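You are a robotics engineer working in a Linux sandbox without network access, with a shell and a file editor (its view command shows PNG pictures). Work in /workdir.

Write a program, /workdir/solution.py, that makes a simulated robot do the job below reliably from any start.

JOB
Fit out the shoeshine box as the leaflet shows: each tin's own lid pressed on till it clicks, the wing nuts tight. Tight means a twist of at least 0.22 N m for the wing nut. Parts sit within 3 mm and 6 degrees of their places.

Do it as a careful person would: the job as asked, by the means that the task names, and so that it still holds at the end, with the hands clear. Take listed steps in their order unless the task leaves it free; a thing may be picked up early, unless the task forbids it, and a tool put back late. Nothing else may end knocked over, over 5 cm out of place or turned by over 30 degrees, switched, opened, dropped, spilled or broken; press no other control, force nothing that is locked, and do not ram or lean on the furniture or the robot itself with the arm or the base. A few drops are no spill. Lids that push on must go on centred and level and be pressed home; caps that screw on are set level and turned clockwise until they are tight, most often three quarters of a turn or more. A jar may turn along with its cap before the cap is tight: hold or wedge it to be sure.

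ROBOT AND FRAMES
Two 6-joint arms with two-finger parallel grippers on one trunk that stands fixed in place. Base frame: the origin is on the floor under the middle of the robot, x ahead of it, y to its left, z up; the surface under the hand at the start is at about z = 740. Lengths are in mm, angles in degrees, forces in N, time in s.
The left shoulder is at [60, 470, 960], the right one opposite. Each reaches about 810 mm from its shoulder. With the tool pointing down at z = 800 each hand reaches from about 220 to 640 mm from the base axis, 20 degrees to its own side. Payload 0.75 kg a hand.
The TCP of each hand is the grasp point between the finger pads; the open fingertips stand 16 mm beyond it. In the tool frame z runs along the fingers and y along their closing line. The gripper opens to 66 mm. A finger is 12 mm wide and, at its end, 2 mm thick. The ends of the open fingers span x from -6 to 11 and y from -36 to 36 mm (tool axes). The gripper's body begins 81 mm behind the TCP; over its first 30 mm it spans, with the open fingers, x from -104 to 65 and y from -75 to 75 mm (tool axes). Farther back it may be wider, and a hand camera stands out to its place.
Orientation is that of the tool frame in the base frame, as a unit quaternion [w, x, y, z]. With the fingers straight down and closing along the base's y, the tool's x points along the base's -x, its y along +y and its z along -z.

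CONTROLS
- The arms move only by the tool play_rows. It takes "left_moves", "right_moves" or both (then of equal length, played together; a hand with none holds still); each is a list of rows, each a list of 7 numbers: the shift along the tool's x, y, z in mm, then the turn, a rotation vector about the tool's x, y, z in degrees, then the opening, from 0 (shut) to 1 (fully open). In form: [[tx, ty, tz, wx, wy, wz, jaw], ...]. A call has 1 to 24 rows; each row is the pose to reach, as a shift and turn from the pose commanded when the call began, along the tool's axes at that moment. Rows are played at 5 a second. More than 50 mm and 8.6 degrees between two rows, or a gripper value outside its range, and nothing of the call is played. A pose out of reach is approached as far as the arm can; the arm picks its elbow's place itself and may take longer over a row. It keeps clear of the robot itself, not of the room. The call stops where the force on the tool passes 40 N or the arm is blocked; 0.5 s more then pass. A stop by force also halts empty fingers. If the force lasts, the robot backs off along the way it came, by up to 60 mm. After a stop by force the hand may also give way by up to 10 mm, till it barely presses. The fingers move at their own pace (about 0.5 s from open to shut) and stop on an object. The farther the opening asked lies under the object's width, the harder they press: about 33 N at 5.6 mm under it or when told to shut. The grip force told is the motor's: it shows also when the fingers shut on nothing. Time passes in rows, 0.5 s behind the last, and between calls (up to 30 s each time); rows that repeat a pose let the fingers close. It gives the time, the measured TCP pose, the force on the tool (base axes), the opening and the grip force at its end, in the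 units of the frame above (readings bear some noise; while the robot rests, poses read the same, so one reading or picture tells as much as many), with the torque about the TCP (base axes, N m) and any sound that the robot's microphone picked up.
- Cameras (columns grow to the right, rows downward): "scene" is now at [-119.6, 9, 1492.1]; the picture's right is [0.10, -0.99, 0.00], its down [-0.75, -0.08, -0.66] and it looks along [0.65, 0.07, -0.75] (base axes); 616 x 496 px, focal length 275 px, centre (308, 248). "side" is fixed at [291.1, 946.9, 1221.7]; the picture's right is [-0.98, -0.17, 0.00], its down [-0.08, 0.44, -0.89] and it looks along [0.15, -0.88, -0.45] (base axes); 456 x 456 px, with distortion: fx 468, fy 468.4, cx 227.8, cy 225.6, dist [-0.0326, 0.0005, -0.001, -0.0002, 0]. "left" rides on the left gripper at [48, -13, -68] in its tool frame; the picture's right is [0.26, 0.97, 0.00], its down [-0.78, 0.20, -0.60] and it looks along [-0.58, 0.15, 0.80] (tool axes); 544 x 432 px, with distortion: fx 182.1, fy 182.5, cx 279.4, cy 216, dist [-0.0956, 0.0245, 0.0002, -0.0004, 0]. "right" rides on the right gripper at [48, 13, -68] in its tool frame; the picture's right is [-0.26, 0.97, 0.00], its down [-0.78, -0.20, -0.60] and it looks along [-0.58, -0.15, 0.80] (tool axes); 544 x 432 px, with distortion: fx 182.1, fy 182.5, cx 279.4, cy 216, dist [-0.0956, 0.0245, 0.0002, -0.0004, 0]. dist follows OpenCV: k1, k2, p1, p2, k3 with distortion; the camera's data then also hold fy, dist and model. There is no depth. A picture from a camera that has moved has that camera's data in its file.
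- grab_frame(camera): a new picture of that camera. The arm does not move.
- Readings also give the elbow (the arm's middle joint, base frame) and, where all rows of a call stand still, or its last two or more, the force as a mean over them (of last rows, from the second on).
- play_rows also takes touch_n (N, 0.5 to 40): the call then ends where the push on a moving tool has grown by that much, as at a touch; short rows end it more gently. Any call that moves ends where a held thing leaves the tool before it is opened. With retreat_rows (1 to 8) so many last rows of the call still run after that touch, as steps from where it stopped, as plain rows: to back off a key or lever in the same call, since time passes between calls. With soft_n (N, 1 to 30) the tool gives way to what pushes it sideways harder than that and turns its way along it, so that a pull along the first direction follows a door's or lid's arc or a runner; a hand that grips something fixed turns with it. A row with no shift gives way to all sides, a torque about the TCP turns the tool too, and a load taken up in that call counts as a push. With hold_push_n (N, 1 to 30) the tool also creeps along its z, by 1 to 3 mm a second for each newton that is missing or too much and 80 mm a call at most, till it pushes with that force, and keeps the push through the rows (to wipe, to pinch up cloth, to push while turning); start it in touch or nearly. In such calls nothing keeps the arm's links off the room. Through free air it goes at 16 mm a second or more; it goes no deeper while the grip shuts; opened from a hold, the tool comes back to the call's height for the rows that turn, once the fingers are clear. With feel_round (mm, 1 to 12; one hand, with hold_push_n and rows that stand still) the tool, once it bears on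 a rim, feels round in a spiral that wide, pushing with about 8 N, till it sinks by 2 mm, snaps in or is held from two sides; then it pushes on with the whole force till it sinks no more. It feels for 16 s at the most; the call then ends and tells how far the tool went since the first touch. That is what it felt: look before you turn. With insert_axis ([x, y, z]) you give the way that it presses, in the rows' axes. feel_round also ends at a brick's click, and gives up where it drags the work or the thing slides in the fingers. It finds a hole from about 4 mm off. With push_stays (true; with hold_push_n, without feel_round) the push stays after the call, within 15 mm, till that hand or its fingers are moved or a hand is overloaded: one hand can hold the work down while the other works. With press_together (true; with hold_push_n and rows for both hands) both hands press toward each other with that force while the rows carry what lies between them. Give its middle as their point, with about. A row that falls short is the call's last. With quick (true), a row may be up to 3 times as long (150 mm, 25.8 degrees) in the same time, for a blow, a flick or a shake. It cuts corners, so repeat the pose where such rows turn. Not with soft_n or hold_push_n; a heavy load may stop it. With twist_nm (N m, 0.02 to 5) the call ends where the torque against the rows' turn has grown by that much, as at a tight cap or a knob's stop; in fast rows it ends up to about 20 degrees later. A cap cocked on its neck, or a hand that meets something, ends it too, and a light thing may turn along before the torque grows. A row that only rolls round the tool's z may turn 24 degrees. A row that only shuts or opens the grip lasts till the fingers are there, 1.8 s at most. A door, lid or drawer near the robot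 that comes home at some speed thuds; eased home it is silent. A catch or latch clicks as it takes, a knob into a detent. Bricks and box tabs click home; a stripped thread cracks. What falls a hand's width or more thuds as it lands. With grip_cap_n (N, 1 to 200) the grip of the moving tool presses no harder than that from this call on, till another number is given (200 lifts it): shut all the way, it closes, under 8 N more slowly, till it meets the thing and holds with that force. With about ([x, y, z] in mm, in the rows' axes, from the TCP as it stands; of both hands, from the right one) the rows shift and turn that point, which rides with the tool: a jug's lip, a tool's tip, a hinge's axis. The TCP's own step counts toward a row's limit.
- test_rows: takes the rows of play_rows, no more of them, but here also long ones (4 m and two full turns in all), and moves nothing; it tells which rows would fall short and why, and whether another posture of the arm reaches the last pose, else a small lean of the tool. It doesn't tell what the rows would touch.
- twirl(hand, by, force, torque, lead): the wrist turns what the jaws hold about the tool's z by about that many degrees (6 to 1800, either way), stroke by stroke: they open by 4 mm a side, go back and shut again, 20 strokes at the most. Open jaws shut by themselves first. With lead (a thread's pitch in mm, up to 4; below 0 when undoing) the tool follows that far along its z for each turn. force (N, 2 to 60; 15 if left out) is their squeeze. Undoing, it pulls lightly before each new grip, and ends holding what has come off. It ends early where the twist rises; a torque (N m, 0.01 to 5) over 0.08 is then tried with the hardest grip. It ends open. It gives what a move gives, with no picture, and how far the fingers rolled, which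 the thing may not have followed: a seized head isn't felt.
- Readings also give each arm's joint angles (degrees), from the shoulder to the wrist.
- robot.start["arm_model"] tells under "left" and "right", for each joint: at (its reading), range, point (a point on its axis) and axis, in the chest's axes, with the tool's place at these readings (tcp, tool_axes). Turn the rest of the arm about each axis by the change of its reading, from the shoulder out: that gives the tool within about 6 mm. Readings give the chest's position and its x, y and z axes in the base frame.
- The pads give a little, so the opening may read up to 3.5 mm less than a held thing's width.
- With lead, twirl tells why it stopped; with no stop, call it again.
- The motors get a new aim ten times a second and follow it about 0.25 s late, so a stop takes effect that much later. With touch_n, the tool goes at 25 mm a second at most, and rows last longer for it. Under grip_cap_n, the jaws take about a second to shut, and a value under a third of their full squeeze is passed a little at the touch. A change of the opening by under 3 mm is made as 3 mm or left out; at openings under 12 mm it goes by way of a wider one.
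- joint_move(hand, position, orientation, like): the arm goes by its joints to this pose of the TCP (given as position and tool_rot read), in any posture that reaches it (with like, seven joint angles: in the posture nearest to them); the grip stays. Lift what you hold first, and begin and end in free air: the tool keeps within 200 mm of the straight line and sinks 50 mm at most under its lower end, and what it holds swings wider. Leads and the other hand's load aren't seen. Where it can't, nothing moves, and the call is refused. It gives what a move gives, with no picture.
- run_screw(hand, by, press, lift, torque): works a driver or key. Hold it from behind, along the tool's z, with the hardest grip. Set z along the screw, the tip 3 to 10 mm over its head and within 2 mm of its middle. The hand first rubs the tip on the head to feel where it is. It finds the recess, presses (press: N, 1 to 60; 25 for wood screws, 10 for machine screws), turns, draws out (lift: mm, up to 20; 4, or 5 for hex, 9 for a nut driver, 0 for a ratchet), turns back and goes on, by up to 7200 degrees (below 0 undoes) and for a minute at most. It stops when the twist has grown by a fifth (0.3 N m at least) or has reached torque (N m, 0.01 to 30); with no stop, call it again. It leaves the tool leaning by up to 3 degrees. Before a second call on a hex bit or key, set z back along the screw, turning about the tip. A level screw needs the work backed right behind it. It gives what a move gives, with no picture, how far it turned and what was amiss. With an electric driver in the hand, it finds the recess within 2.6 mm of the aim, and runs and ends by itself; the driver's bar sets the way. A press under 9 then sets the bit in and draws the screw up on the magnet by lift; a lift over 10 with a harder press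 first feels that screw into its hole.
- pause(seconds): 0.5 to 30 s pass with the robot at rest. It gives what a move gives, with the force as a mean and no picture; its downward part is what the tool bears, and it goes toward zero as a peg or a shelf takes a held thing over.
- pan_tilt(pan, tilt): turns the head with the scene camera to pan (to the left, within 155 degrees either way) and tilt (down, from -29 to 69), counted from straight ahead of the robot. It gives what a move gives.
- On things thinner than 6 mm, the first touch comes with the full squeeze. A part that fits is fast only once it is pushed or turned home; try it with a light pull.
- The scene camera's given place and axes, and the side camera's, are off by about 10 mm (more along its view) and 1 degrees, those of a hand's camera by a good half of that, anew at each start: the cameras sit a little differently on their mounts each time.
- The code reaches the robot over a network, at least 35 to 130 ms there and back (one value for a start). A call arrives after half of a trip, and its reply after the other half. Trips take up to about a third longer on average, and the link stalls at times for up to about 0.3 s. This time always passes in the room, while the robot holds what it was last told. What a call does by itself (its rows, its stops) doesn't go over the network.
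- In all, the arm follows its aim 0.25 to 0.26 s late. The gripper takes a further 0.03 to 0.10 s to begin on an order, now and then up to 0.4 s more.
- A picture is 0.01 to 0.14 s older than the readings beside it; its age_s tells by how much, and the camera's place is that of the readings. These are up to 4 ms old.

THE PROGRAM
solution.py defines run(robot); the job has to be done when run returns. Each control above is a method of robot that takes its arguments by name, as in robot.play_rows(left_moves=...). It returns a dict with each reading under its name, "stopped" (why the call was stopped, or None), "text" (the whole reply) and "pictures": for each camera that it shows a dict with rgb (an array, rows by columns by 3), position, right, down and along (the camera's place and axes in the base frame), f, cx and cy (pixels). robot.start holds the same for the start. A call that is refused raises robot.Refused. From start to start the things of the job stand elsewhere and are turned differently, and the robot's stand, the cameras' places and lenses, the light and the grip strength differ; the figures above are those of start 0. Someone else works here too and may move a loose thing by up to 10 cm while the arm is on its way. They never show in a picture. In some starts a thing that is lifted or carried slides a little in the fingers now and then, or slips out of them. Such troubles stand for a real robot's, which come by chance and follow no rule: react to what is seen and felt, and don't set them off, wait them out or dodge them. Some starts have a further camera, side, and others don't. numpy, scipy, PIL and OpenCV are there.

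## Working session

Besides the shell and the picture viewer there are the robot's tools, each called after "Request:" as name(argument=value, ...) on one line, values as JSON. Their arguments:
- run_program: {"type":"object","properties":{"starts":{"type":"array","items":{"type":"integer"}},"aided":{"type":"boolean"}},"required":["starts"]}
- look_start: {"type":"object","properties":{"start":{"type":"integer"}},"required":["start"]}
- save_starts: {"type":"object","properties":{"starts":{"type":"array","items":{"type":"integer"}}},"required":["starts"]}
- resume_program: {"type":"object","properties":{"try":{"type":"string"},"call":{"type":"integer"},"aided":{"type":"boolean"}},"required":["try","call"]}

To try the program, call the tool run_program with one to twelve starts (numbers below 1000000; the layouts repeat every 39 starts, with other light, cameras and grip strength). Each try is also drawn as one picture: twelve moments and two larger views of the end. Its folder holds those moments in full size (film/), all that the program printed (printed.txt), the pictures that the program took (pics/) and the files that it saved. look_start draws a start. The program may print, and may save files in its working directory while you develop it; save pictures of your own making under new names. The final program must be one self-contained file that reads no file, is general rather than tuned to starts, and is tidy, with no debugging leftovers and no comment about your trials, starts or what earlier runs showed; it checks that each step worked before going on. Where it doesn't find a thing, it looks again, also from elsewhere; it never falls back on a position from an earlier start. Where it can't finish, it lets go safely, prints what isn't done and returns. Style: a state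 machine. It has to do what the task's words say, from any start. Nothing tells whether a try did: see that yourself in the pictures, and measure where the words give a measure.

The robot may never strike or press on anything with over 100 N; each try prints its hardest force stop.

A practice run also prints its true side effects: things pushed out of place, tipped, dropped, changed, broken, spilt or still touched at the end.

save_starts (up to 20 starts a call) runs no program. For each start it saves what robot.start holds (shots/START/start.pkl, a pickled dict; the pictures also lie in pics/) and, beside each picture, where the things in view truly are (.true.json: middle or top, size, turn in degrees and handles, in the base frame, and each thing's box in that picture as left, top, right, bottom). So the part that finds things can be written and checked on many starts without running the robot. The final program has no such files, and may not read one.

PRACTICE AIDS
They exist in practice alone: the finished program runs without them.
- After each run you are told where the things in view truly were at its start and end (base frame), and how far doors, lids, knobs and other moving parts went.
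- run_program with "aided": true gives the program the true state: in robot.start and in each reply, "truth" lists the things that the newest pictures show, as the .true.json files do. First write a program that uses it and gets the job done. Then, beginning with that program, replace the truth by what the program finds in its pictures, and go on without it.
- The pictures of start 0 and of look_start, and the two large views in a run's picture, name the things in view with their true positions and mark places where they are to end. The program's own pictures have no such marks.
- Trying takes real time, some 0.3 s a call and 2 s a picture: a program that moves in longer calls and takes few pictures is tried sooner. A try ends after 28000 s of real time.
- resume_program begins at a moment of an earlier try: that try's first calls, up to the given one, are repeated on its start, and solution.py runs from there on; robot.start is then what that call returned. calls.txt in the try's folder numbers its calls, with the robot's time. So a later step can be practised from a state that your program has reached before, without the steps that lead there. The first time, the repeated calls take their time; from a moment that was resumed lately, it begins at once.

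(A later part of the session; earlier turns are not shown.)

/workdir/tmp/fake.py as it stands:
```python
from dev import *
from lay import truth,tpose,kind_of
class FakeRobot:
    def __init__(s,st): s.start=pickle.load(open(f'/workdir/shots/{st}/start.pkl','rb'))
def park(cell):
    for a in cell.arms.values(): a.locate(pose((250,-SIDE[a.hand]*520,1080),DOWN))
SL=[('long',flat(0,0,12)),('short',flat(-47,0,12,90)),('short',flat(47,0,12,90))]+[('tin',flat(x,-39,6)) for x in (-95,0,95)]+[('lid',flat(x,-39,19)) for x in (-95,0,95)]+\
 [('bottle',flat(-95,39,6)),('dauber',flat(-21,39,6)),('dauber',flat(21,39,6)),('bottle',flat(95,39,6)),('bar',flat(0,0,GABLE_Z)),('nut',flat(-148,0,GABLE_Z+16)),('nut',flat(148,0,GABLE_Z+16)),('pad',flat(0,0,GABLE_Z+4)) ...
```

```bash
cd /workdir && cat src/d_shapes.py src/g_find.py src/z_dev.py
```

```text
# ---------------------------------------------------------------- the things and the gripper (mm)

TABLE_Z, TABLE_HALF = 740.0, vec(360, 625)
DECK_Z, POCKET_Z, WALL_Z, GABLE_Z, STUD_Z = 12.0, 5.0, 43.7, 121.7, 149.6
STUD_X, ROW_Y, POCKET_X, CROSS_X, DAUBER_X = 148.0, 39.0, 95.0, 47.0, 21.0
PEG_LENGTH, BAR_HEIGHT = 12.0, 16.0
ROUND_KINDS = ("tin", "lid", "bottle", "dauber")


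def box_shape():
    """Origin under its middle, x along it, the tins' row and the label toward -y."""
    s = Shape()
    x_out, x_in, y_out, y_in, y_top, y_foot = 153.0, 143.15, 85.8, 76.1, 25.7, 75.8
    s.outline([(-x_out, -y_out, 0), (x_out, -y_out, 0), (x_out, y_out, 0), (-x_out, y_out, 0)])
    s.outline([(-x_in, -y_in, DECK_Z), (x_in, -y_in, DECK_Z), (x_in, y_in, DECK_Z), (-x_in, y_in, DECK_Z)])
    s.solid(corners((-x_in, x_in), (-y_in, y_in), (0, POCKET_Z - 0.5)))
    for a in (-1, 1):
        s.solid(corners((-x_out, x_out), (a * y_out, a * y_in), (0, WALL_Z)))
        s.line((-x_out, a * y_out, WALL_Z), (x_out, a * y_out, WALL_Z))
        s.line((-x_in, a * y_in, WALL_Z), (x_in, a * y_in, WALL_Z))
        faces = (a * x_out, a * x_in)
        s.solid(np.vstack([corners(faces, (-y_foot, y_foot), (0, WALL_Z)), corners(faces, (-y_top, y_top), [GABLE_Z])]))
        s.outline(corners(faces, (-y_top, y_top), [GABLE_Z])[[0, 1, 3, 2]])
        s.cone(2.9, GABLE_Z, 2.9, STUD_Z, (a * STUD_X, 0))
        s.ring(2.9, STUD_Z, (a * STUD_X, 0))
        s.well(19.9, DECK_Z, POCKET_Z, (a * POCKET_X, ROW_Y))
        s.well(6.0, DECK_Z, POCKET_Z, (a * DAUBER_X, ROW_Y))
        for b in (-1, 1):
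            s.line((a * x_out, b * y_out, 0), (a * x_out, b * y_out, WALL_Z))
            s.line((a * x_in, b * y_in, DECK_Z), (a * x_in, b * y_in, WALL_Z))
            s.line((a * x_out, b * y_out, WALL_Z), (a * x_out, b * y_foot, WALL_Z))
            s.block((a * x_in, a * (x_in - 9)), (b * 2.5, b * 8.5), (DECK_Z, WALL_Z), foot=0)
            for x in faces:
                s.line((x, b * y_foot, WALL_Z), (x, b * y_top, GABLE_Z))
            for c in (-1, 1):
                s.block(a * CROSS_X + c * vec(2.5, 8.5), (b * y_in, b * (y_in - 6)), (DECK_Z, WALL_Z), foot=0)
    for x in (-POCKET_X, 0, POCKET_X):
        s.well(28.3, DECK_Z, POCKET_Z, (x, -ROW_Y))
    return s.done()


def divider_shape(half, notches, notches_up):
    s = Shape()
    whole, notched = (0, 36) if notches_up else (36, 0)
    cuts = [-half] + [x + side for x in notches for side in (-2.5, 2.5)] + [half]
    s.solid(corners((-half, half), (-2, 2), (whole, 18)))
    for xs in zip(cuts[::2], cuts[1::2]):
        s.solid(corners(xs, (-2, 2), (18, notched)))
    for y in (-2.05, 2.05):
        s.line((-half, y, whole), (half, y, whole))
        for a, b in zip(cuts[::2], cuts[1::2]):
            s.line((a + 2, y, notched), (b - 2, y, notched))
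        for x in (-half, half):
            s.line((x, y, 0), (x, y, 36))
        for x in cuts[1:-1]:
            s.line((x, y, 18), (x, y, 18 + (notched - 18) * 0.85), spacing=5)
        for x in notches:
            s.line((x - 2.5, y, 18), (x + 2.5, y, 18))
    for x in (-half, half):
        s.line((x, -2, 36), (x, 2, 36), 2)
    return s.done()


def tin_shape():
    s = Shape()
    s.cone(27.2, 0, 27.2, 22)
    s.ring(27.2, 0)
    s.ring(27.2, 13, weight=0.5)
    s.ring(27.0, 22)
    return s.done()


def lid_shape():
    s = Shape()
    s.cone(28.8, 0, 28.8, 10)
    s.ring(28.8, 0)
    s.ring(28.6, 10)
    s.ring(25.0, 10, weight=0.7)
    return s.done()


def bottle_shape():
    s = Shape()
    s.cone(19, 0, 19, 54)
    s.cone(19, 54, 13, 65)
    s.cone(14, 65, 13, 88)
    for radius, z, weight in ((18.5, 0, 0.5), (19, 12, 1), (19, 45, 1), (19, 54, 0.5), (14, 65, 1), (13, 88, 0.5)):
        s.ring(radius, z, weight=weight)
    return s.done()


def dauber_shape():
    s = Shape()
    s.cone(5.4, 0, 5.4, 57)
    s.cone(10.4, 57, 10.4, 68.3)
    s.cone(10.4, 68.3, 12.6, 84)
    for radius, z, weight in ((5.4, 0, 1), (10.4, 57, 0.5), (10.4, 68.3, 1), (12.6, 84, 1)):
        s.ring(radius, z, weight=weight)
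    return s.done()


def nut_shape():
    s = Shape()
    s.cone(8.8, 0, 7.15, 11)
    s.ring(8.8, 0)
    s.ring(7.15, 11)
    s.ring(3.2, 11, weight=2)
    wing = [(8.4, 0.6), (14.2, 6.0), (18.0, 15.0), (15.1, 19.4), (9.6, 19.0), (6.5, 11.0)]
    for a in (-1, 1):
        s.solid([(a * x, y, z) for x, z in wing for y in (-1.56, 1.56)])
        for y in (-1.56, 1.56):
            for (x0, z0), (x1, z1) in zip(wing, wing[1:]):
                s.line((a * x0, y, z0), (a * x1, y, z1), spacing=3)
    return s.done(5)


def plank_shape(half_length, half_width, height, holes):
    s = Shape()
    s.block((-half_length, half_length), (-half_width, half_width), (0, height))
    for x, radius in holes:
        s.ring(radius, height, (x, 0), 2)
    return s.done()


def rounded(half_length, half_width, radius, z):
    rim = circle(radius, z, count=16) @ rz(11.25).T
    return rim + np.sign(rim) * vec(half_length - radius, half_width - radius, 0)


def pad_shape():
    """Origin at the height of its pegs' ends."""
    s = Shape()
    s.solid(np.vstack([rounded(75, 28, 13, PEG_LENGTH), rounded(75, 28, 13, 21)]))
    s.solid(np.vstack([rounded(74, 27.3, 12, 21), rounded(74, 27.3, 12, 24.5)]))
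    s.outline(rounded(75, 28, 13, PEG_LENGTH))
    s.outline(rounded(74, 27.3, 12, 24.5))
    for x in (-45, 45):
        s.cone(3.5, 0, 3.5, PEG_LENGTH, (x, 0))
    return s.done()


def rack_shape():
    s = Shape()
    s.block((-75, 75), (-61.7, 61.7), (0, 6), sides=0)
    for xs in ((-60, -40), (40, 60)):
        for ys in ((-61.7, -45), (-39, -3), (3, 39), (45, 61.7)):
            s.block(xs, ys, (6, 18), foot=0.5)
    return s.done()


def table_shape():
    """The edges of its top, and the room beside and behind it, which the arms keep out of."""
    s = Shape()
    top = corners((-TABLE_HALF[0], TABLE_HALF[0]), (-TABLE_HALF[1], TABLE_HALF[1]), [0])
    s.outline(top[[0, 1, 3, 2]], spacing=30)
    s.line(top[0] - 30 * EZ, top[1] - 30 * EZ, spacing=30)
    s.solid(np.vstack([top - 25 * EZ, top - 30 * EZ]))
    for side in (-1, 1):
        s.solid(corners((-600, 500), side * (TABLE_HALF[1] + vec(70, 200)), (0, 700)))
    s.solid(corners((TABLE_HALF[0], 500), (-700, 700), (0, 700)))
    return s.done(400)


def leaflet_shape():
    """Origin under the middle of its lower edge; it leans back along x."""
    s = Shape()
    sheet = at(pose((0, 0, 4), ry(30)), corners((0, 3), (-210, 210), (0, 297)))
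    s.solid(sheet)
    s.outline(sheet[[0, 1, 3, 2]], spacing=20)
    return s.done(20)


def finger_edges(opening):
    """The fingers' edges and screw holes in the tool frame, to find the hand camera's place on its mount."""
    s = Shape()
    for side in (-1, 1):
        def on(x, z, out=0.0):
            return vec(x, side * (opening / 2 + 0.1 * (16 - z) + out), z)
        for a, b in ((on(-2.5, 16.1), on(7.4, 16.1)), (on(-2.5, 16.1), on(-26.2, -49.6)),
                     (on(1.26, -1.45), on(-18.25, -55.5)), (on(1.26, -1.45), on(9.5, -43.1)),
                     (on(-18.25, -55.5), on(10.4, -55.6)), (on(7.4, 16.1, 2.0), on(16.8, -31.6, 18.5))):
            s.line(a, b, spacing=4)
        s.line(on(7.4, 16.1), on(18.4, -39.3), 0.5, 4)
        for x in (-12.8, -0.8, 11.2):
            for c, d, _ in circle(1.0, 0, count=8):
                s.rows.append(np.r_[on(x + c, -61.9) + EZ * d, -0.4 * d, 0, 0.4 * c, 1])
        s.solid([on(-2.3, 16.1, 0.1), on(7.2, 16.1, 0.1), on(7.2, 16.1, 0.5), on(18.1, -39.3, 0.1),
                 on(16.3, -31.6, 17.5), on(15.4, -39.3, 0.1)])
        for profile, inner in ((((18.4, -39.6), (26.4, -47.6), (26.4, -54.6), (20.4, -59.6), (16.4, -51.6)), 0.2),
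                               (((19.4, -57.6), (19.4, -81.6), (-16.6, -81.6), (-16.6, -57.6)), 1.5)):
            s.solid([on(x, z, out) for x, z in profile for out in (inner, 21)])
    return s.done()


@functools.lru_cache(maxsize=None)
def fingers_shape(opening):
    s = Shape()
    for side in (-1, 1):
        def level(xs, inner, outer, *zs):
            return corners(xs, side * (opening / 2 + vec(inner, outer)), zs)
        waist = level((-21.3, 17.8), 5.2, 24.8, -36)
        s.solid(np.vstack([level((-2.5, 7.4), 0, 2, 16), waist]))
        s.solid(np.vstack([waist, level((-26.5, 26.5), 6, 25.5, -48, -56), level((-19, 21), 7, 25, -80)]))
    return s.done(6)


def hand_shape():
    """The gripper without its fingers: rail, cameras and wrist."""
    s = Shape()
    s.solid(corners((-35, 27), (-75, 75), (-108, -79)))
    s.solid(corners((-104, -30), (-25, 25), (-130, -81)))
    s.solid(corners((33, 64), (-25, 25), (-88, -59)))
    s.solid(np.vstack([circle(48, -100, count=8), circle(48, -235, count=8)]))
    return s.done(14)


def trunk_shape():
    s = Shape()
    s.solid(corners((-200, 176), (-602, 602), (700, 833)))
    return s.done(60)


def link_shape(length, radius):
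    s = Shape()
    s.solid(np.vstack([circle(radius, -radius, count=8), circle(radius, length + radius / 2, count=8)]))
    return s.done(25)


HAND_SHAPE, FOREARM_SHAPE, UPPER_ARM_SHAPE = hand_shape(), link_shape(FOREARM, 40), link_shape(UPPER_ARM, 50)
TRUNK_SHAPE = trunk_shape()
SHAPES = {
    "table": table_shape(),
    "leaflet": leaflet_shape(),
    "box": box_shape(),
    "long": divider_shape(141, (-CROSS_X, CROSS_X), True),
    "short": divider_shape(75, (0,), False),
    "tin": tin_shape(),
    "lid": lid_shape(),
    "bottle": bottle_shape(),
    "dauber": dauber_shape(),
    "bar": plank_shape(166, 27, BAR_HEIGHT, ((-STUD_X, 3.5), (-45, 4), (45, 4), (STUD_X, 3.5))),
    "nut": nut_shape(),
    "pad": pad_shape(),
    "rack": rack_shape(),
    "rest": plank_shape(140.5, 36.4, 20, ()),
}


# ---------------------------------------------------------------- keeping track of the things

SURVEY = (((310, 420, 1000), -5, 5, 0), ((470, 370, 1000), -10, 30, 0),
          ((420, 170, 1000), -40, 25, 35), ((330, 90, 960), -55, 12, -15))
LANDMARKS = ("box", "bar", "leaflet")
RACK_SLOTS = [flat(0, y, 6) for y in (42, 0, -42)]
LEAST_VOTE = {"leaflet": 0.0, "long": 0.0, "short": 0.0, "bottle": 0.1, "tin": 0.08, "lid": 0.08}


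class Finder:
    """Looks for things by their colours, and makes sure of them by their edges."""

    def __init__(self, cell):
        self.cell, self.table = cell, cell.add("table", "table")

    def room_for(self, thing, near=None):
        """A test of where a thing may stand: on the table, in no other thing, and close to near if given."""
        others = [t for t in self.cell.things if t.known and t not in (thing, self.table) and not t.parent
                  and {t.kind, thing.kind} != {"pad", "rest"}]
        margin = 0.4 * skin_of(thing.kind, thing.colour).width

        def allowed(spots):
            on = at(inv(self.table.T if self.table.known else flat(580, 0, TABLE_Z)), spots)
            free = (abs(on[:, 1]) < TABLE_HALF[1] - 15) & (on[:, 0] > 5 - TABLE_HALF[0]) & (on[:, 0] < 190)
            for other in others:
                on = at(inv(other.T), spots)[:, :2]
                if other.kind in ROUND_KINDS:
                    free &= np.linalg.norm(on, axis=1) > other.shape.high[0] + margin
                else:
                    free &= ((on < other.shape.low[:2] - margin) | (on > other.shape.high[:2] + margin)).any(1)
            return free if near is None else free & (np.linalg.norm(spots[:, :2] - near[:2], axis=1) < 170)
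        return allowed

    def edge_score(self, thing, T, views, deviations):
        """How well a thing at about T would lie on the edges in some views. Nothing is taken in."""
        thing.put(None, T, *deviations)
        fits = [fit for fit in (self.cell.measure(view, thing, take=False) for view in views) if fit]
        thing.local = None
        amounts = [min(fit.amount, 80) for fit in fits]
        return (sum(fit.score * amount for fit, amount in zip(fits, amounts)) + 0.55 * 20) / (sum(amounts) + 20)

    def candidates(self, thing, sights, near):
        """Poses where a thing may be, with their votes."""
        skin, rack = skin_of(thing.kind, thing.colour), self.cell.first("rack")
        if thing.kind in ("long", "short") and rack.known:
            dividers = [t for t in self.cell.things if t.kind in ("long", "short") and t.known]
            slots = [rack.T @ slot for slot in RACK_SLOTS]
            slots = [T for T in slots if all(norm((T - t.T)[:3, 3]) > 20 for t in dividers)]
            return [(poll(sights, skin, np.r_[T[:3, 3], yaw_of(T)][None])[0], T) for T in slots]
        found = seek(sights, skin, self.room_for(thing, near), [TABLE_Z + 5 * (thing.kind == "pad")])
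        return [(vote, T @ flat(0, 0, 0, yaw)) for vote, T in found for yaw in (0, 180)[:1 + (thing.kind == "box")]]

    def find(self, things, sights, near=None):
        """Look for things that may be taken for one another, the likeliest first. Gives those that were found."""
        views, rated, found = [sight.view for sight in sights], [], []
        for thing in {(t.kind, t.colour): t for t in things}.values():
            doubt = self.doubt(thing, len(views) == 1 and thing.kind in LANDMARKS)
            for vote, T in self.candidates(thing, sights, near):
                score = self.edge_score(thing, T, views, doubt)
                DEBUG.append((thing.name, vote, score, T))
                if vote > LEAST_VOTE.get(thing.kind, 0.15) and score > (0.42 if thing.kind == 'nut' else 0.52):
                    rated.append((vote + 2 * score, (thing.kind, thing.colour), T, doubt))
        for merit, looks, T, doubt in sorted(rated, key=lambda entry: -entry[0]):
            thing = next((t for t in things if (t.kind, t.colour) == looks and not t.known), None)
            if thing and all(norm((T - t.T)[:2, 3]) > 30 for t in found):
                thing.put(None, T, *doubt)
                found.append(thing)
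                for view in sorted(views, key=lambda view: norm((view.frame().T - T)[:3, 3])):
                    self.cell.measure(view, thing)
                for sight in sights:
                    sight.cover(thing.shape, inv(sight.eye) @ thing.T, 2.5)
        return found

    @staticmethod
    def doubt(thing, wide=False):
        """How far a thing may be from where its colours put it."""
        if thing.kind == "pad":
            return 6, 6, 5, 14, 5, 4
        shift, yaw = (20, 3) if wide else (3, 15) if thing.kind == "nut" else (3, 2)
        return shift, shift, FLAT, FLAT, FLAT, FLAT if thing.kind in ROUND_KINDS else yaw

    def sights(self, views):
        sights = [Sight(view, self.cell.screens(view)) for view in views]
        return [sight for sight in sights if sight.usable]

    def find_all(self, things, views, near=None):
        """Look for those things that are not known, in this order; tins and lids are told apart together."""
        sights = self.sights(views) if not all(thing.known for thing in things) else []
        for thing in things if sights else []:
            kinds = ("tin", "lid") if thing.kind in ("tin", "lid") else (thing.kind,)
            while not thing.known and self.find([t for t in things if t.kind in kinds and not t.known], sights, near):
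                pass

    def find_landmarks(self, view):
        """Find the large things and the table, and with them the head camera's place, till they all agree."""
        landmarks = [self.cell.first(kind) for kind in LANDMARKS]
        for least in (0.9, 0.9, 0.87, 0.84, 0.8, 0.7, 0):
            self.cell.head.forget()
            for thing in landmarks + [self.table]:
                thing.local = None
            self.find_all(landmarks[:2], [view])
            doubt = (14, 35, FLAT, FLAT, FLAT, 1)
            places = [flat(x, 0, TABLE_Z) for x in range(550, 720, 20)]
            self.table.put(None, max(places, key=lambda T: self.edge_score(self.table, T, [view], doubt)), *doubt)
            self.cell.measure(view, self.table)
            self.find_all(landmarks, [view])
            fits = [(t.known and self.cell.measure(view, t, take=False), t.kind) for t in landmarks + [self.table]]
            if min(fit.score / USUAL_SCORE.get(kind, 0.75) if fit else 0 for fit, kind in fits) >= least:
                return

    def calibrate(self, view):
        """Learn an arm's errors and its camera's place from the fingers and the large things in its picture."""
        self.cell.measure_fingers(view)
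        things = [t for t in map(self.cell.first, ("box", "bar", "table", "leaflet")) if t.known]
        for _ in range(2):
            things = [t for t in things if (fit := self.cell.measure(view, t)) and not fit.good]


DEBUG = []


# ================================================================ DEV ONLY
import pickle, time, traceback, os, glob, sys
LOG = []
np.set_printoptions(precision=2, suppress=True, linewidth=200)
def _strip(o):
    o = dict(o)
    if 'pictures' in o: o['pictures'] = {k: {a: b for a, b in v.items() if a != 'rgb'} for k, v in o['pictures'].items() if k != 'side'}
    return o
class Rec:
    def __init__(s, r):
        s._r = r; s.start = dict(r.start); s.Refused = r.Refused; LOG.append(('start', {}, _strip(r.start))); s.seen = {}; s.last_truth = []; s.clock = 0; s.note(r.start)
    def note(s, o):
        if o.get('truth'): s.last_truth = o['truth']
        if 'clock' in o: s.clock = o['clock']
    def __getattr__(s, n):
        f = getattr(s._r, n)
        def g(**k):
            o = f(**k); LOG.append((n, k, _strip(o))); s.note(o)
            extra = [l for l in o['text'].split('\n') if l and not l.startswith(('clock', 'left_', 'right_', 'chest', 'head pan', 'left joints allow', 'right joints allow', 'taken', 'stops so far'))]
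            if o.get('stopped') or extra: say('   !!', n, o.get('stopped'), extra)
            return o
        return g
BASE = [0]
def say(*a): print('[%d]' % (BASE[0] + len(LOG) - 1), *a)
class _P(pickle.Pickler):
    def persistent_id(s, o):
        if o is Stance or o is Plan: return 'class ' + o.__name__
        if isinstance(o, Rec): return 'robot'
        if isinstance(o, type) and globals().get(o.__name__) is o and o.__module__ == __name__: return 'class ' + o.__name__
        if isinstance(o, Shape):
            for k, v in SHAPES.items():
                if v is o: return 'shape ' + k
class _U(pickle.Unpickler):
    def persistent_load(s, i):
        return s.robot if i == 'robot' else globals()[i[6:]] if i.startswith('class') else SHAPES[i[6:]]
def keep(state, label=''):
    n = BASE[0] + len(LOG) - 1
    with open('ck_%04d.pkl' % n, 'wb') as f: _P(f).dump(state)
    if label: say('checkpoint', label)
def restore(robot, tryname, n):
    BASE[0] = n
    u = _U(open('/workdir/runs/%s/ck_%04d.pkl' % (tryname, n), 'rb')); u.robot = robot
    return u.load()
def run(robot):
    t = time.time(); c = time.process_time()
    try: main(Rec(robot))
    except BaseException: traceback.print_exc(file=sys.stdout)
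    finally:
        print('calls', len(LOG), 'real %.0f cpu %.0f' % (time.time() - t, time.process_time() - c))
        pickle.dump(LOG, open('log.pkl', 'wb')); pickle.dump((BASE[0], ITEMS), open('items.pkl', 'wb'))
def kind_of(n):
    for w in ('box', 'long', 'short', 'lid', 'tin', 'bottle', 'dauber', 'bar', 'pad', 'nut'):
        if w in n: return w
def tpose(t): return flat(t['centre'][0], t['centre'][1], t['foot_top_z'][0], t['yaw'])
ITEMS = []
_measure = Cell.measure
def _logged(self, view, thing, *a, **k):
    fr = thing.frame().seen_from(view.frame())
    item = dict(call=view.call, name=thing.name, kind=thing.kind, T0=fr.T, spread=self.filter.spread(fr), cam=view.frame().T, held=isinstance(thing.parent, Arm),
                arm=view.arm and (view.arm.width, inv(view.frame().T) @ view.arm.T), others=[(t.kind, inv(view.frame().T) @ t.T) for t in self.things if t.known and t is not thing])
    f = _measure(self, view, thing, *a, **k)
    item.update(T=f and f.T, score=f and f.score); ITEMS.append(item)
    return f
Cell.measure = _logged
_picture = Cell.picture
def _numbered(self, *a, **k):
    v = _picture(self, *a, **k); v.call = BASE[0] + len(LOG) - 1; return v
Cell.picture = _numbered
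```

```bash
cd /workdir && cat tmp/m2.py tmp/m3.py exp/e15.py src/c_filter.py; cat src/d_skins.py
```

```text
from fake import *
W={**pickle.load(open('tmp/worlds0.pkl','rb')),**pickle.load(open('tmp/worlds1.pkl','rb'))}
def world(st):
    cell=Cell(FakeRobot(0)); park(cell); w=list(W[st]); kinds=[k for k,_,_ in w]
    if 'rack' not in kinds:
        L=[T for k,c,T in w if k=='long'][0]; S=np.mean([T[:3,3] for k,c,T in w if k in('long','short')],0); w.append(('rack',None,flat(*S[:2],740,yaw_of(L))))
    for k,c,T in w: cell.add(k+(c or '')[:3],k,c).put(None,T,np.zeros(6))
    P=Planner(cell); return cell,P,Layout(cell,P)
bare=lambda spots,r: np.zeros(len(spots))
DR={'tin':range(0,19,2),'lid':range(8,19,2)}
COL=('black','brown','neutral')
STEPS=[('long',None,flat(0,0,12)),('short',None,flat(-47,0,12,90)),('short',None,flat(47,0,12,90))]+[('tin',c,flat(x,-39,5)) for c,x in zip(COL,(-95,0,95))]+[('lid',c,flat(x,-39,19)) for c,x in zip(COL,(-95,0,95))]+\
 [('bottle','blue',flat(-95,39,5)),('dauber',None,flat(-21,39,5)),('dauber',None,flat(21,39,5)),('bottle','red',flat(95,39,5)),('bar',None,flat(0,0,GABLE_Z)),('nut',None,flat(-148,0,137.7)),('nut',None,flat(148,0,137.7)),('pad',None,flat(0,0,GABLE_Z+4))]
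def sim(st):
    t0=time.time(); cell,P,L=world(st); box=L.box; ls=L.landings()
    if not ls: print(st,'NO LANDING'); return
    l=ls[0]; out='%d (%.0f,%.0f,%.0f) c%.0f '%(st,*l.T[:2,3],yaw_of(l.T),l.cost)
    pull=[box.T] if l.T is box.T else L.haul(l.T).pull; blk=list(dict.fromkeys(l.blockers+L.touched(pull[1:],5)))
    for t in sorted(blk,key=lambda t:t.kind=='bar'):
        p=None if t.kind in FIXED_KINDS+('long','short') else L.aside(t,[box.T,l.T]+pull[-1:]*(t.kind!='bar'),bare)
        out+='[%s %s]'%(t.name,'%s%.0f'%(p.arm.hand[0],p.cost) if p else 'FAIL')
        if p: t.local=p.goal.T@p.place.twin
        if p and t.kind=='bar': out+='%s%.0f'%(t.T[:2,3],yaw_of(t.T))
    if l.T is not box.T:
        h=L.haul(l.T); a=L.stud_path(*h.near,h.pull+h.carry); b=L.stud_path(*h.far,h.pull[-1:]+h.carry)
        out+=' haul %d/%d z%.0f %s %s '%(len(h.pull),len(h.carry),max(T[2,3] for T in h.carry)-740,*['FAIL' if p is None else '%.0f'%max(map(strain,p)) for p in (a,b)])
        box.local=l.T
    steps=list(STEPS)
    if box.T[1,0]>0: steps[1:3]=steps[2:0:-1]
    for k,c,slot in steps:
        ts=[t for t in cell.things if t.kind==k and t.colour==c and not t.seated]
        if not ts: continue
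        g=Goal(box,slot,DR.get(k,(0,)),pinches((0,0,4),16.5,14,most=0) if k=='nut' else None); t=min(ts,key=lambda t:norm((t.T-g.T)[:3,3])); out+=k[:2]
        for n in range(3):
            p=L.route(t,g,bare)
            if not p: out+='-FAIL'; break
            out+='%s%.0f'%(p.arm.hand[0].upper(),p.cost)+('d%d'%p.place.drop if p.place.drop>8 else '')
            t.put(p.goal.parent,p.goal.local@p.place.twin,np.zeros(6))
            if p.goal is g: break
        t.put(box,slot,np.zeros(6)); t.seated=True; out+=' '
    print(out,'%.0fs'%(time.time()-t0),flush=True)
if __name__=='__main__':
    for st in eval(sys.argv[1]): sim(st)
from m2 import *
def who(P,arm,q,op,ob):
    r=[]
    for n,(sh,T) in zip('FHA',arm.bodies(q,op)):
        for t in P.cell.things:
            if t.known and t is not ob:
                g=gap_between(sh,T,t.shape,t.T,5)
                if g<3: r.append('%s-%s %.0f'%(n,t.name,g))
    return r
if __name__=='__main__':
  cell,P,L=world(29); R=cell.arms['right']; t=cell.first('long'); g=Goal(L.box,flat(0,0,12))
  print(at(inv(L.box.T),t.T[:3,3]),yaw_of(t.T))
  for gr in GRASPS['long'][::2]:
    a=P.stances(R,gr,t.T,TWINS['long']); b=P.stances(R,gr,g.T,TWINS['long'])
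    print('%.0f'%gr.cost,[('%.0f'%s.cost,who(P,R,R.joints(s.tool),gr.wide,t)) for s in a],[('%.0f'%s.cost,who(P,R,R.joints(s.tool),gr.loose,t)) for s in b])
  cell,P,L=world(10)
  for t in L.standing():
    if t.kind not in ROUND_KINDS: print(t.name,t.T[:3,3],yaw_of(t.T))
  print(cell.first('table').T[:3,3])
  for st in (0,38):
    cell,P,L=world(st); print([(t.name,t.T[:2,3].round()) for t in cell.things if t.kind in('nut','lid','rest','pad','bar','table')])
SURVEY=(((330,440,1000),-5,15,0),((470,370,1000),-10,30,0),((420,170,1000),-40,25,35),((330,90,960),-55,12,-15))
def main(robot):
    cell=Cell(robot); P=Planner(cell)
    parks={a:P.sweep(a,a.q,a.joints(pose((250,-SIDE[a.hand]*520,1080),DOWN))) for a in cell.arms.values()}
    n=max(map(len,parks.values()))
    cell.play({a:(p+p[-1:]*(n-len(p)),66) for a,p in parks.items()})
    robot.pan_tilt(pan=0,tilt=48); cell.picture()
    for a in cell.arms.values():
        s=-SIDE[a.hand]
        for p,az,lean,roll in SURVEY:
            a.follow(P.sweep(a,a.q,a.joints(pose((p[0],s*p[1],p[2]),leaning(s*az,lean)@rz(-s*roll)))))
            cell.picture(a)
        a.follow(P.sweep(a,a.q,parks[a][-1]))


# ---------------------------------------------------------------- estimation


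def adjoint(T):
    """Carries a small motion from the frame T to the frame that T is given in."""
    A = np.zeros((6, 6))
    A[:3, :3] = A[3:, 3:] = T[:3, :3]
    A[:3, 3:] = skew(T[:3, 3]) @ T[:3, :3] * math.pi / 180
    return A


def variances(*deviations):
    return np.diag(np.square(np.hstack(deviations).astype(float)))


class Frame:
    """A pose with its slope: how it moves, in its own axes, with the filter's state."""

    def __init__(self, T, slope):
        self.T, self.slope = T, slope

    def then(self, local, part=None):
        slope = adjoint(inv(local)) @ self.slope
        if part is not None:
            slope[:, part] += np.eye(6)
        return Frame(self.T @ local, slope)

    def seen_from(self, other):
        T = inv(other.T) @ self.T
        return Frame(T, self.slope - adjoint(inv(T)) @ other.slope)


class Filter:
    """One Kalman filter for the errors of the arms and cameras and for the poses of all things."""

    SIZE = 210

    def __init__(self):
        self.cov = np.zeros((self.SIZE, self.SIZE))
        self.owners, self.used = [], 0

    def enrol(self, owner, *deviations):
        spread = variances(*deviations)
        part = slice(self.used, self.used + len(spread))
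        self.used = part.stop
        self.owners.append((owner, part))
        self.cov[part, part] = spread
        return part

    def origin(self):
        return Frame(np.eye(4), np.zeros((6, self.SIZE)))

    def spread(self, frame):
        return frame.slope @ self.cov @ frame.slope.T + 1e-6 * np.eye(6)

    def loosen(self, part, *deviations):
        self.cov[part, part] += variances(*deviations)

    def fade(self, part, share):
        """Keep only this share of what is known about some states."""
        self.cov[part, :] *= share
        self.cov[:, part] *= share

    def observe(self, predict, fit, floor):
        """Take in a fit of the pose that predict() gives; floor is the least uncertainty of any fit."""
        soften = np.linalg.inv(np.eye(6) + fit.information @ floor)
        information, moved = soften @ fit.information, np.zeros(self.SIZE)
        for _ in range(3):
            frame = predict()
            pull = soften @ fit.gradient + information @ (unstep(inv(frame.T) @ fit.T) + frame.slope @ moved)
            cross = self.cov @ frame.slope.T
            gain = cross @ np.linalg.inv(np.eye(6) + information @ frame.slope @ cross)
            change = gain @ pull - moved
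            for owner, part in self.owners:
                owner.correct(change[part])
            moved += change
            if np.abs(change).max() < 0.3:
                break
        self.cov -= gain @ information @ cross.T
        self.cov = (self.cov + self.cov.T) / 2


# ---------------------------------------------------------------- finding things by their colours

# Each paint beside the table's: log lightness, red over green, green over blue; then the spread of each.
PAINTS = {
    "table": (0.0, 0.0, 0.0, 0.16, 0.022, 0.026),
    "wear": (0.03, 0.12, 0.11, 0.13, 0.08, 0.08),
    "teak": (-0.43, 0.38, 0.34, 0.28, 0.055, 0.1),
    "cedar": (-0.02, 0.34, 0.31, 0.13, 0.04, 0.06),
    "pine": (0.08, 0.19, 0.29, 0.27, 0.05, 0.08),
    "ply": (-0.15, 0.22, 0.29, 0.24, 0.035, 0.055),
    "black": (-0.85, 0.04, 0.03, 0.22, 0.03, 0.035),
    "lacquer": (-0.6, 0.04, 0.02, 0.22, 0.025, 0.03),
    "brown": (-0.58, 0.3, 0.17, 0.18, 0.08, 0.08),
    "tan": (-0.23, 0.36, 0.26, 0.2, 0.1, 0.11),
    "cream": (0.38, 0.045, 0.24, 0.13, 0.035, 0.055),
    "ivory": (0.4, 0.04, 0.11, 0.14, 0.028, 0.055),
    "white": (0.36, 0.04, 0.03, 0.15, 0.025, 0.04),
    "steel": (-0.3, 0.07, 0.09, 0.25, 0.05, 0.08),
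    "blue": (-0.22, -0.33, -0.46, 0.22, 0.14, 0.12),
    "red": (-0.42, 1.0, 0.07, 0.25, 0.24, 0.05),
    "beech": (-0.29, 0.18, 0.22, 0.22, 0.045, 0.07),
    "bristle": (-0.48, 0.145, 0.1, 0.17, 0.04, 0.04),
    "brass": (-0.45, 0.15, 0.42, 0.4, 0.06, 0.2),
}
ANY_COLOUR = 10.0


def likeness(colours, paint):
    """How densely the colours of a paint (or of one paint for each spot) lie at these colours."""
    mean, spread = np.split(np.asarray(paint, np.float32), 2, axis=-1)
    return 1 / (1 + (((colours - mean) / spread) ** 2).sum(-1) / 6) ** 4 / spread.prod(-1)


def bareness(colours):
    return likeness(colours, PAINTS["table"]) + 0.12 * likeness(colours, PAINTS["wear"])


class Skin:
    """Painted spots on a thing as it rests, and spots round it where the table should show."""

    def __init__(self, kind, bands, top=(), rest=None, count=80, halo=7.0):
        """bands gives the paints up to each height, top those of the top face out to each radius."""
        self.rest = np.eye(4) if rest is None else rest
        shape, random = SHAPES[kind], np.random.default_rng(1)
        hulls = [ConvexHull(solid) for solid in shape.solids]
        faces = np.vstack([hull.points[hull.simplices] for hull in hulls])
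        normals = np.vstack([hull.equations[:, :3] for hull in hulls])
        areas = np.linalg.norm(np.cross(faces[:, 1] - faces[:, 0], faces[:, 2] - faces[:, 0]), axis=1)
        areas *= np.maximum(0, 1 + 1.5 * normals @ self.rest[2, :3])
        drawn = random.choice(len(faces), 3 * count, p=areas / areas.sum())
        points, normals = np.einsum("nk,nkd->nd", random.dirichlet([1.3] * 3, len(drawn)), faces[drawn]), normals[drawn]
        paints = [next(paint for radius, paint in top if norm(p[:2]) < radius) if top and n[2] > 0.9
                  else next(paint for height, paint in bands if p[2] < height) for p, n in zip(points, normals)]
        kept = [k for k, p in enumerate(points + 0.5 * normals) if paints[k] and shape.distance(p[None], 1) > 0.2][:count]
        self.paints = np.array([PAINTS[paints[k]] for k in kept], np.float32)
        self.points, self.normals = at(self.rest, points[kept]), normals[kept] @ self.rest[:3, :3].T

        body = at(self.rest, shape.points)
        hull = ConvexHull(body[:, :2])
        sides = body[hull.simplices, :2]
        lengths = np.linalg.norm(sides[:, 0] - sides[:, 1], axis=1)
        drawn = random.choice(len(sides), 48, p=lengths / lengths.sum())
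        outward, behind = hull.equations[drawn, :2], np.arange(len(drawn)) % 2
        rim = np.einsum("nk,nkd->nd", random.dirichlet([1, 1], len(drawn)), sides[drawn]) + halo * outward
        self.halo = np.column_stack([rim, behind * body[:, 2].max()])
        self.halo_normals = np.column_stack([outward * (1 - 2 * behind[:, None]), 0 * behind])
        self.extent = float(np.linalg.norm(body[:, :2], axis=1).max())
        self.width = 2 * float(-hull.equations[:, 2].max())
        self.glossy = kind in ("tin", "lid")
        self.turns = 40 if kind == "leaflet" else 180 if kind not in ROUND_KINDS else 360 * (self.rest[2, 2] ** 2 < 0.5)


class Sight:
    """A view made ready for a search: its colours beside the table's, and how far it sees past known things."""

    def __init__(self, view, screens):
        self.view, self.eye = view, view.frame().T
        self.rays = view.rays(np.stack(np.meshgrid(np.arange(0, view.width, 3), np.arange(0, view.height, 3)), -1))
        self.depth = np.full(self.rays.shape[:2], np.inf, np.float32)
        for screen in screens:
            self.cover(*screen)
        sinking = self.rays @ self.eye[2, :3]
        reach = (self.eye[2, 3] - TABLE_Z) / np.maximum(-sinking, 1e-3)
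        spots = at(self.eye, self.rays * reach[..., None])
        bare = (reach < self.depth) & (abs(spots[..., 0] - 510) < 190) & (abs(spots[..., 1]) < 570)
        self.usable = bare.sum() > 100
        self.colours = np.log(view.tone + 0.04) @ np.array([[1 / 3, 1, 0], [1 / 3, -1, 1], [1 / 3, 0, -1]], np.float32)
        samples = self.colours[::3, ::3][bare | ~self.usable]
        table = np.diag(np.percentile(samples, (55, 25, 25), axis=0))
        for _ in range(6):
            table = np.average(samples, 0, likeness(samples - table, PAINTS["table"]))
        self.colours -= table.astype(np.float32)
        self.burnt = np.where(view.tone[..., 1] > 0.95, 5 * ANY_COLOUR, 0)
        self.bare = np.minimum(bareness(self.colours), np.where(self.burnt, ANY_COLOUR, np.inf))

    def cover(self, shape, T, margin):
        """Put in a known shape at the pose T (camera's frame)."""
        middle, back = at(T, shape.middle), inv(T)
        across = np.linalg.norm(np.cross(self.rays, middle), axis=2) / np.linalg.norm(self.rays, axis=2)
        near = across < shape.radius + 3 * margin
        if near.any():
            found = shape.depths(back[:3, 3], self.rays[near] @ back[:3, :3].T, margin + 1.5)
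            self.depth[near] = np.minimum(self.depth[near], found)

    def locate(self, points):
        """The pixels (rows, columns) of points in the camera's frame, and which of them can be seen."""
        pixels = self.view.project(points)
        seen = (points[..., 2] > 12) & self.view.inside(pixels)
        u, v = np.moveaxis(np.where(seen[..., None], pixels + 0.5, 0).astype(np.int32), -1, 0)
        return (v, u), seen & (points[..., 2] < self.depth[(v + 1) // 3, (u + 1) // 3])

    def agreement(self, skin, places, count=None):
        """For each place (x, y, z, yaw): the votes for a skin there, and the share of it that can be seen."""
        back, angles = inv(self.eye), np.radians(places[:, 3:])
        cos, sin = np.cos(angles), np.sin(angles)

        def turned(v):
            return np.stack([cos * v[:, 0] - sin * v[:, 1], sin * v[:, 0] + cos * v[:, 1], 0 * cos + v[:, 2]], -1)

        toward = self.eye[:3, 3] - places[:, :3]
        toward /= np.linalg.norm(toward, axis=1, keepdims=True)
        facing = np.maximum(np.einsum("hnd,hd->hn", turned(skin.normals[:count]), toward), 0)
        facing /= facing.sum(1, keepdims=True) + 1e-6
        index, seen = self.locate(at(back, places[:, None, :3] + turned(skin.points[:count])))
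        paints, bare = skin.paints[:count], self.bare[index]
        like = likeness(self.colours[index], paints) + self.burnt[index] * (paints[:, 0] > 0.3)
        votes = ((like - bare - 0.5 * ANY_COLOUR) / (like + bare + ANY_COLOUR) * facing * seen).sum(1)
        share = (facing * seen).sum(1)
        if skin.glossy:
            votes = np.maximum(votes, 0.25 * votes)
        if count is None and skin.turns != 40:
            facing = np.einsum("hnd,hd->hn", turned(skin.halo_normals), toward) > -0.05
            index, seen = self.locate(at(back, places[:, None, :3] + turned(skin.halo)))
            covered = ANY_COLOUR / (self.bare[index] + ANY_COLOUR)
            votes -= 0.8 * share * (covered * facing * seen).sum(1) / ((facing * seen).sum(1) + 3)
        return votes, share


def poll(sights, skin, places, count=None):
    """The mean vote of several sights for each place; it fades where little of the skin is seen."""
    votes, shares = np.zeros(len(places)), np.full(len(places), 0.4)
    for sight in sights:
        points = at(inv(sight.eye), places[:, :3])
        near = (points[:, 2] > 0) & sight.view.inside(sight.view.project(points), -150)
        vote, share = sight.agreement(skin, places[near], count)
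        votes[near] += vote
        shares[near] += share
    return votes / shares


def leading(places, votes, count):
    """The places with the most votes, but only a part of them from any one patch of the table."""
    places = places[np.argsort(-votes)]
    patches = places[:, :2] // 70 @ (1, 100)
    order = np.argsort(patches, kind="stable")
    rank = np.empty(len(places))
    rank[order] = np.arange(len(places)) - np.searchsorted(patches[order], patches[order])
    return places[rank < count / 15][:count]


def seek(sights, skin, allowed, heights=(TABLE_Z,), count=5):
    """The best few poses for a skin, with their votes, wherever allowed(points) lets it be."""
    pitch = float(np.clip(skin.width / 4, 4.5, 20))
    swing = min(30.0, 1.5 * math.degrees(pitch / skin.extent))
    spots = corners(np.arange(200, 900, pitch), np.arange(-700, 700, pitch), heights)
    spots = spots[allowed(spots)]
    yaws = np.arange(-skin.turns / 2, skin.turns / 2 + 1e-3, swing)
    places = np.column_stack([np.repeat(spots, len(yaws), 0), np.tile(yaws, len(spots))]).astype(np.float32)
    for used, kept in ((4, 8000), (16, 900), (None, 300)):
        if len(places):
            parts = np.array_split(places, 1 + len(places) // 20000)
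            places = leading(places, np.hstack([poll(sights, skin, part, used) for part in parts]), kept)
    found = []
    while len(places) and len(found) < count:
        close = np.linalg.norm(places[:, :2] - places[0, :2], axis=1) < 4 * pitch
        close &= abs(wrap(places[:, 3] - places[0, 3], max(skin.turns, 180))) < 3 * swing
        group, places = places[close][:6], places[~close]
        for scale in (0.5, 0.25, 0.12):
            jitter = RANDOM.normal(size=(60, 4)) * vec(pitch, pitch, 0, min(swing, skin.turns)) * scale
            group = np.vstack([group, np.resize(group, jitter.shape) + jitter])
            votes = poll(sights, skin, group)
            group = group[np.argsort(-votes)[:6]]
        found.append((float(votes.max()), flat(*group[0]) @ skin.rest))
    return [entry for entry in found if entry[0] > max(vote for vote, _ in found) - 0.3]


DISC_PAINTS = {"black": ("black", "black", "lacquer"), "brown": ("brown", "brown", "tan"), "neutral": ("steel", "cream", "ivory")}


@functools.lru_cache(maxsize=None)
def skin_of(kind, colour=None):
    if kind == "tin":
        band, polish, _ = DISC_PAINTS[colour]
        return Skin(kind, ((13, band), (99, "steel")), ((99, polish),))
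    if kind == "lid":
        lacquer = DISC_PAINTS[colour][2]
        return Skin(kind, ((99, None),), ((0 if colour == "neutral" else 14, None), (99, lacquer)))
    if kind == "bottle":
        body = "white" if colour == "blue" else "brown"
        return Skin(kind, ((12, body), (45, None), (65, body), (99, colour)))
    if kind == "dauber":
        return Skin(kind, ((68.3, "beech"), (99, "bristle")))
    if kind == "pad":
        return Skin(kind, ((21, "teak"), (99, "black")))
    paint = {"box": "teak", "bar": "cedar", "rack": "ply", "nut": "brass", "leaflet": "white"}.get(kind, "pine")
    return Skin(kind, ((999, paint),), count=160 if kind in ("box", "leaflet") else 80)
```

View /workdir/start0/pics/000_scene.png

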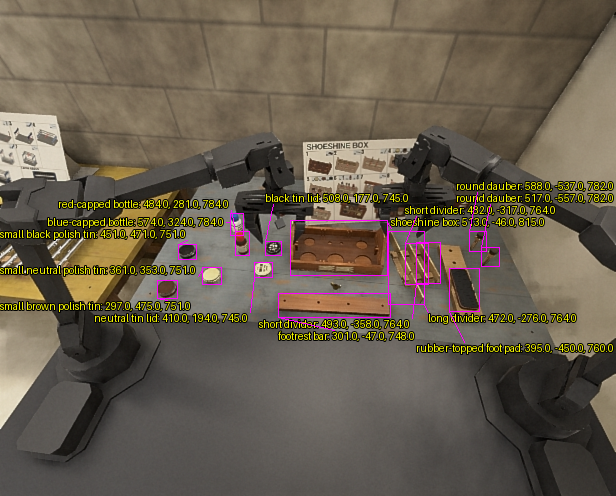

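```bash
cd /workdir && cat exp/lib1.py; cat tmp/fake.py tmp/mkworlds.py; sed -n 1,400p src/b_vision.py | grep -n "def \|class " 
```

```text
def fs(f): return '-' if f is None else '%.2f/%.0f'%(f.score,f.amount)
def tr(robot,name):
    return [(t['centre'],t['yaw'],t['tilt']) for t in robot.last_truth if name in t['name']]
def setup(robot,cell=None):
    cell=cell or Cell(robot); cell.P=P=Planner(cell); T={}; seen={}
    for a in cell.arms.values(): a.follow(P.sweep(a,a.q,a.joints(pose((250,-SIDE[a.hand]*520,1080),DOWN))))
    v=cell.picture()
    for t in robot.last_truth:
        th=cell.add(t['name'],kind_of(t['name'])); th.put(None,tpose(t),2,2,FLAT,FLAT,FLAT,1); T.setdefault(th.kind,[]).append(th)
    box=T['box'][0]
    for a in cell.arms.values():
        s=-SIDE[a.hand]
        for p,az,t,roll,op in [((380,200,1000),-45,15,0,66),((420,130,960),-45,25,60,50),((380,100,950),-45,35,0,40)]:
            P.travel(a,pose((p[0],s*p[1],p[2]),rz(s*az)@ry(-t)@rz(s*roll)@DOWN),op)
            v=cell.picture(a); f=cell.measure_fingers(v); r=[cell.measure(v,t) for t in T['box']+T['bar']]
        say(a.hand,fs(f),[fs(f) for f in r],a.offsets)
        park(cell,a)
    return cell,cell.arms['left'],cell.arms['right'],T,box
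def park(cell,a): cell.P.travel(a,pose((250,-SIDE[a.hand]*520,1080),DOWN))
def pick(cell,plan,th):
    a,g=plan.arm,plan.grasp; rel=plan.pick.twin@g.tool
    top=at(th.T,th.shape.points)[:,2].max()-at(th.T@rel,PINCH)[2]
    cell.P.travel(a,raised(th.T@rel,top+30),g.wide)
    f1,=cell.look(a,th)
    a.go(raised(th.T@rel,top+10),10); f2,=cell.look(a,th)
    a.go(th.T@rel,8); e=unstep(inv(th.T@rel)@a.T)
    a.grip(SHUT); w=a.width
    th.put(a,inv(a.T)@th.T@plan.pick.twin,1,1,1.5,2,2,1.5); l0=th.local
    a.go(raised(a.T,30),8); f3,=cell.look(a,th)
    say('pick',th.name,a.hand,'lean',g.lean,fs(f1),fs(f2),fs(f3),'err',e,'w',w,a.width,'inhand',unstep(inv(l0)@th.local))
def rel(th,box,seat): return unstep(inv(box.T@seat)@th.T)
def hover(cell,a,th,box,seat,entry):
    tool=lambda h: raised(box.T@seat@inv(th.local),h)
    sw=flat(0,0,0,20*SIDE[a.hand]*-1 if th.kind=='long' else 0)
    cell.P.travel(a,raised(box.T@seat@sw@inv(th.local),entry+22)); r=cell.look(a,box,th); say(' hover',[fs(f) for f in r],rel(th,box,seat))
    if th.kind=='long':
        a.go(raised(box.T@seat@sw@inv(th.local),entry+14),8); r=cell.look(a,box,th); say(' hover',[fs(f) for f in r],rel(th,box,seat))
    a.go(tool(entry+10),4); r=cell.look(a,box,th); say(' hover',[fs(f) for f in r],rel(th,box,seat))
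    a.go(tool(entry+3),3); say(' hover',rel(th,box,seat))
    return tool
def feel(a,push,width,n=2):
    return a.follow([a.q]*n,hold_push_n=push,feel_round=width,insert_axis=(-a.T[2,:3]).tolist())
def release(cell,a,th,box,g,seat):
    a.grip(g.loose+2); th.put(box,inv(box.T)@th.T,1,1,2,2,2,1)
    a.go(raised(a.T,45),10); r=cell.look(a,box,th); say(' released',[fs(f) for f in r],rel(th,box,seat),tr(cell.robot,th.name))
def chase(a,goal,tol=0.4,n=6):
    """goal(): tool pose; corrects till the point of interest is within tol"""
    for k in range(n):
        e=a.T[:3,3]-goal()[:3,3]; r=rotvec(a.T[:3,:3].T@goal()[:3,:3])
        if norm(e[:2])<tol and abs(e[2])<1.0 and norm(r)<0.25: break
        a.go(goal(),3)
    return k,e
from dev import *
from lay import truth,tpose,kind_of
class FakeRobot:
    def __init__(s,st): s.start=pickle.load(open(f'/workdir/shots/{st}/start.pkl','rb'))
def park(cell):
    for a in cell.arms.values(): a.locate(pose((250,-SIDE[a.hand]*520,1080),DOWN))
SL=[('long',flat(0,0,12)),('short',flat(-47,0,12,90)),('short',flat(47,0,12,90))]+[('tin',flat(x,-39,6)) for x in (-95,0,95)]+[('lid',flat(x,-39,19)) for x in (-95,0,95)]+\
 [('bottle',flat(-95,39,6)),('dauber',flat(-21,39,6)),('dauber',flat(21,39,6)),('bottle',flat(95,39,6)),('bar',flat(0,0,GABLE_Z)),('nut',flat(-148,0,GABLE_Z+16)),('nut',flat(148,0,GABLE_Z+16)),('pad',flat(0,0,GABLE_Z+4))]
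from t6 import *
from fake import FakeRobot
class R2(FakeRobot):
    def grab_frame(s,camera): return s.start
W={}
for st in range(int(sys.argv[1]),39,2):
    cell=Cell(R2(st)); F=Finder(cell); th=[cell.add(k+(c or '')[:3],k,c) for k,c in ORDER]
    V=[cell.picture()]; F.find_landmarks(V[0])
    for a in cell.arms.values(): V.append(cell.picture(a)); F.calibrate(V[-1])
    F.find_all(th,V)
    tr=truth(st); off=[t for t in tr if 'box' in t['name']][0]['centre'][:2]-cell.first('box').T[:2,3]
    w=[(t.kind,t.colour,shifted(t.T,np.r_[off,0])) for t in th+[F.table] if t.known and t.kind in('table','leaflet','rack','rest','nut','pad')]
    for t in tr:
        k=kind_of(t['name']); c=next((c for c in('black','brown','neutral','blue','red') if c in t['name']),None)
        if k not in('nut','pad'): w.append((k,c if k in('tin','lid','bottle') else None,tpose(t)))
    W[st]=w; b=[T for k,c,T in w if k=='box'][0]
    print(st,off.round(),[t.name for t in th if not t.known],len(w),'box',b[:2,3],round(yaw_of(b)),'studs',[round(norm((at(b,(s*148,0,0))-SHOULDER[h])[:2])) for s,h in((-1,'left'),(1,'right'),(-1,'right'),(1,'left'))],'long',[T[:2,3] for k,c,T in w if k=='long'],flush=True)
pickle.dump(W,open(f'tmp/worlds{sys.argv[1]}.pkl','wb'))
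4:class View:
7:    def __init__(self, picture):
17:    def project(self, points):
29:    def rays(self, pixels):
38:    def inside(self, pixels, margin=2.0):
43:    def sample(image, pixels):
53:def circle(radius, z, centre=(0, 0), count=16):
58:def corners(xs, ys, zs):
62:def hull_planes(points):
67:def hull_probes(points, spacing):
75:class Shape:
78:    def __init__(self):
81:    def line(self, a, b, weight=1.0, spacing=7.0):
87:    def outline(self, points, weight=1.0, spacing=7.0):
91:    def ring(self, radius, z, centre=(0, 0), weight=1.0):
97:    def well(self, radius, top, bottom, centre, weight=1.0):
104:    def solid(self, points):
107:    def cone(self, r0, z0, r1, z1, centre=(0, 0), weight=1.0):
112:    def block(self, xs, ys, zs, top=1.0, sides=1.0, foot=1.0, spacing=7.0):
121:    def done(self, spacing=8.0):
133:    def distance(self, points, enough):
141:    def hides(self, eye, points, grow=-0.25):
150:    def depths(self, eye, rays, grow):
158:    def pieces(self, eye):
182:def gap_between(a, A, b, B, enough):
190:def seen_pieces(view, shape, T, screens=()):
203:class Edges:
206:    def __init__(self, view, rows, T, reach):
228:    def support(self, moves, blur):
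235:    def nearest(self, move, blur):
247:class Fit:
250:    def __init__(self, T, information, gradient, score, amount):
254:def search_moves(edges, spread, start, reach):
273:def settle_shape(view, shape, T, T0, prior, screens):
290:def fit_shape(view, shape, T0, spread, screens=(), good=0.7):
```

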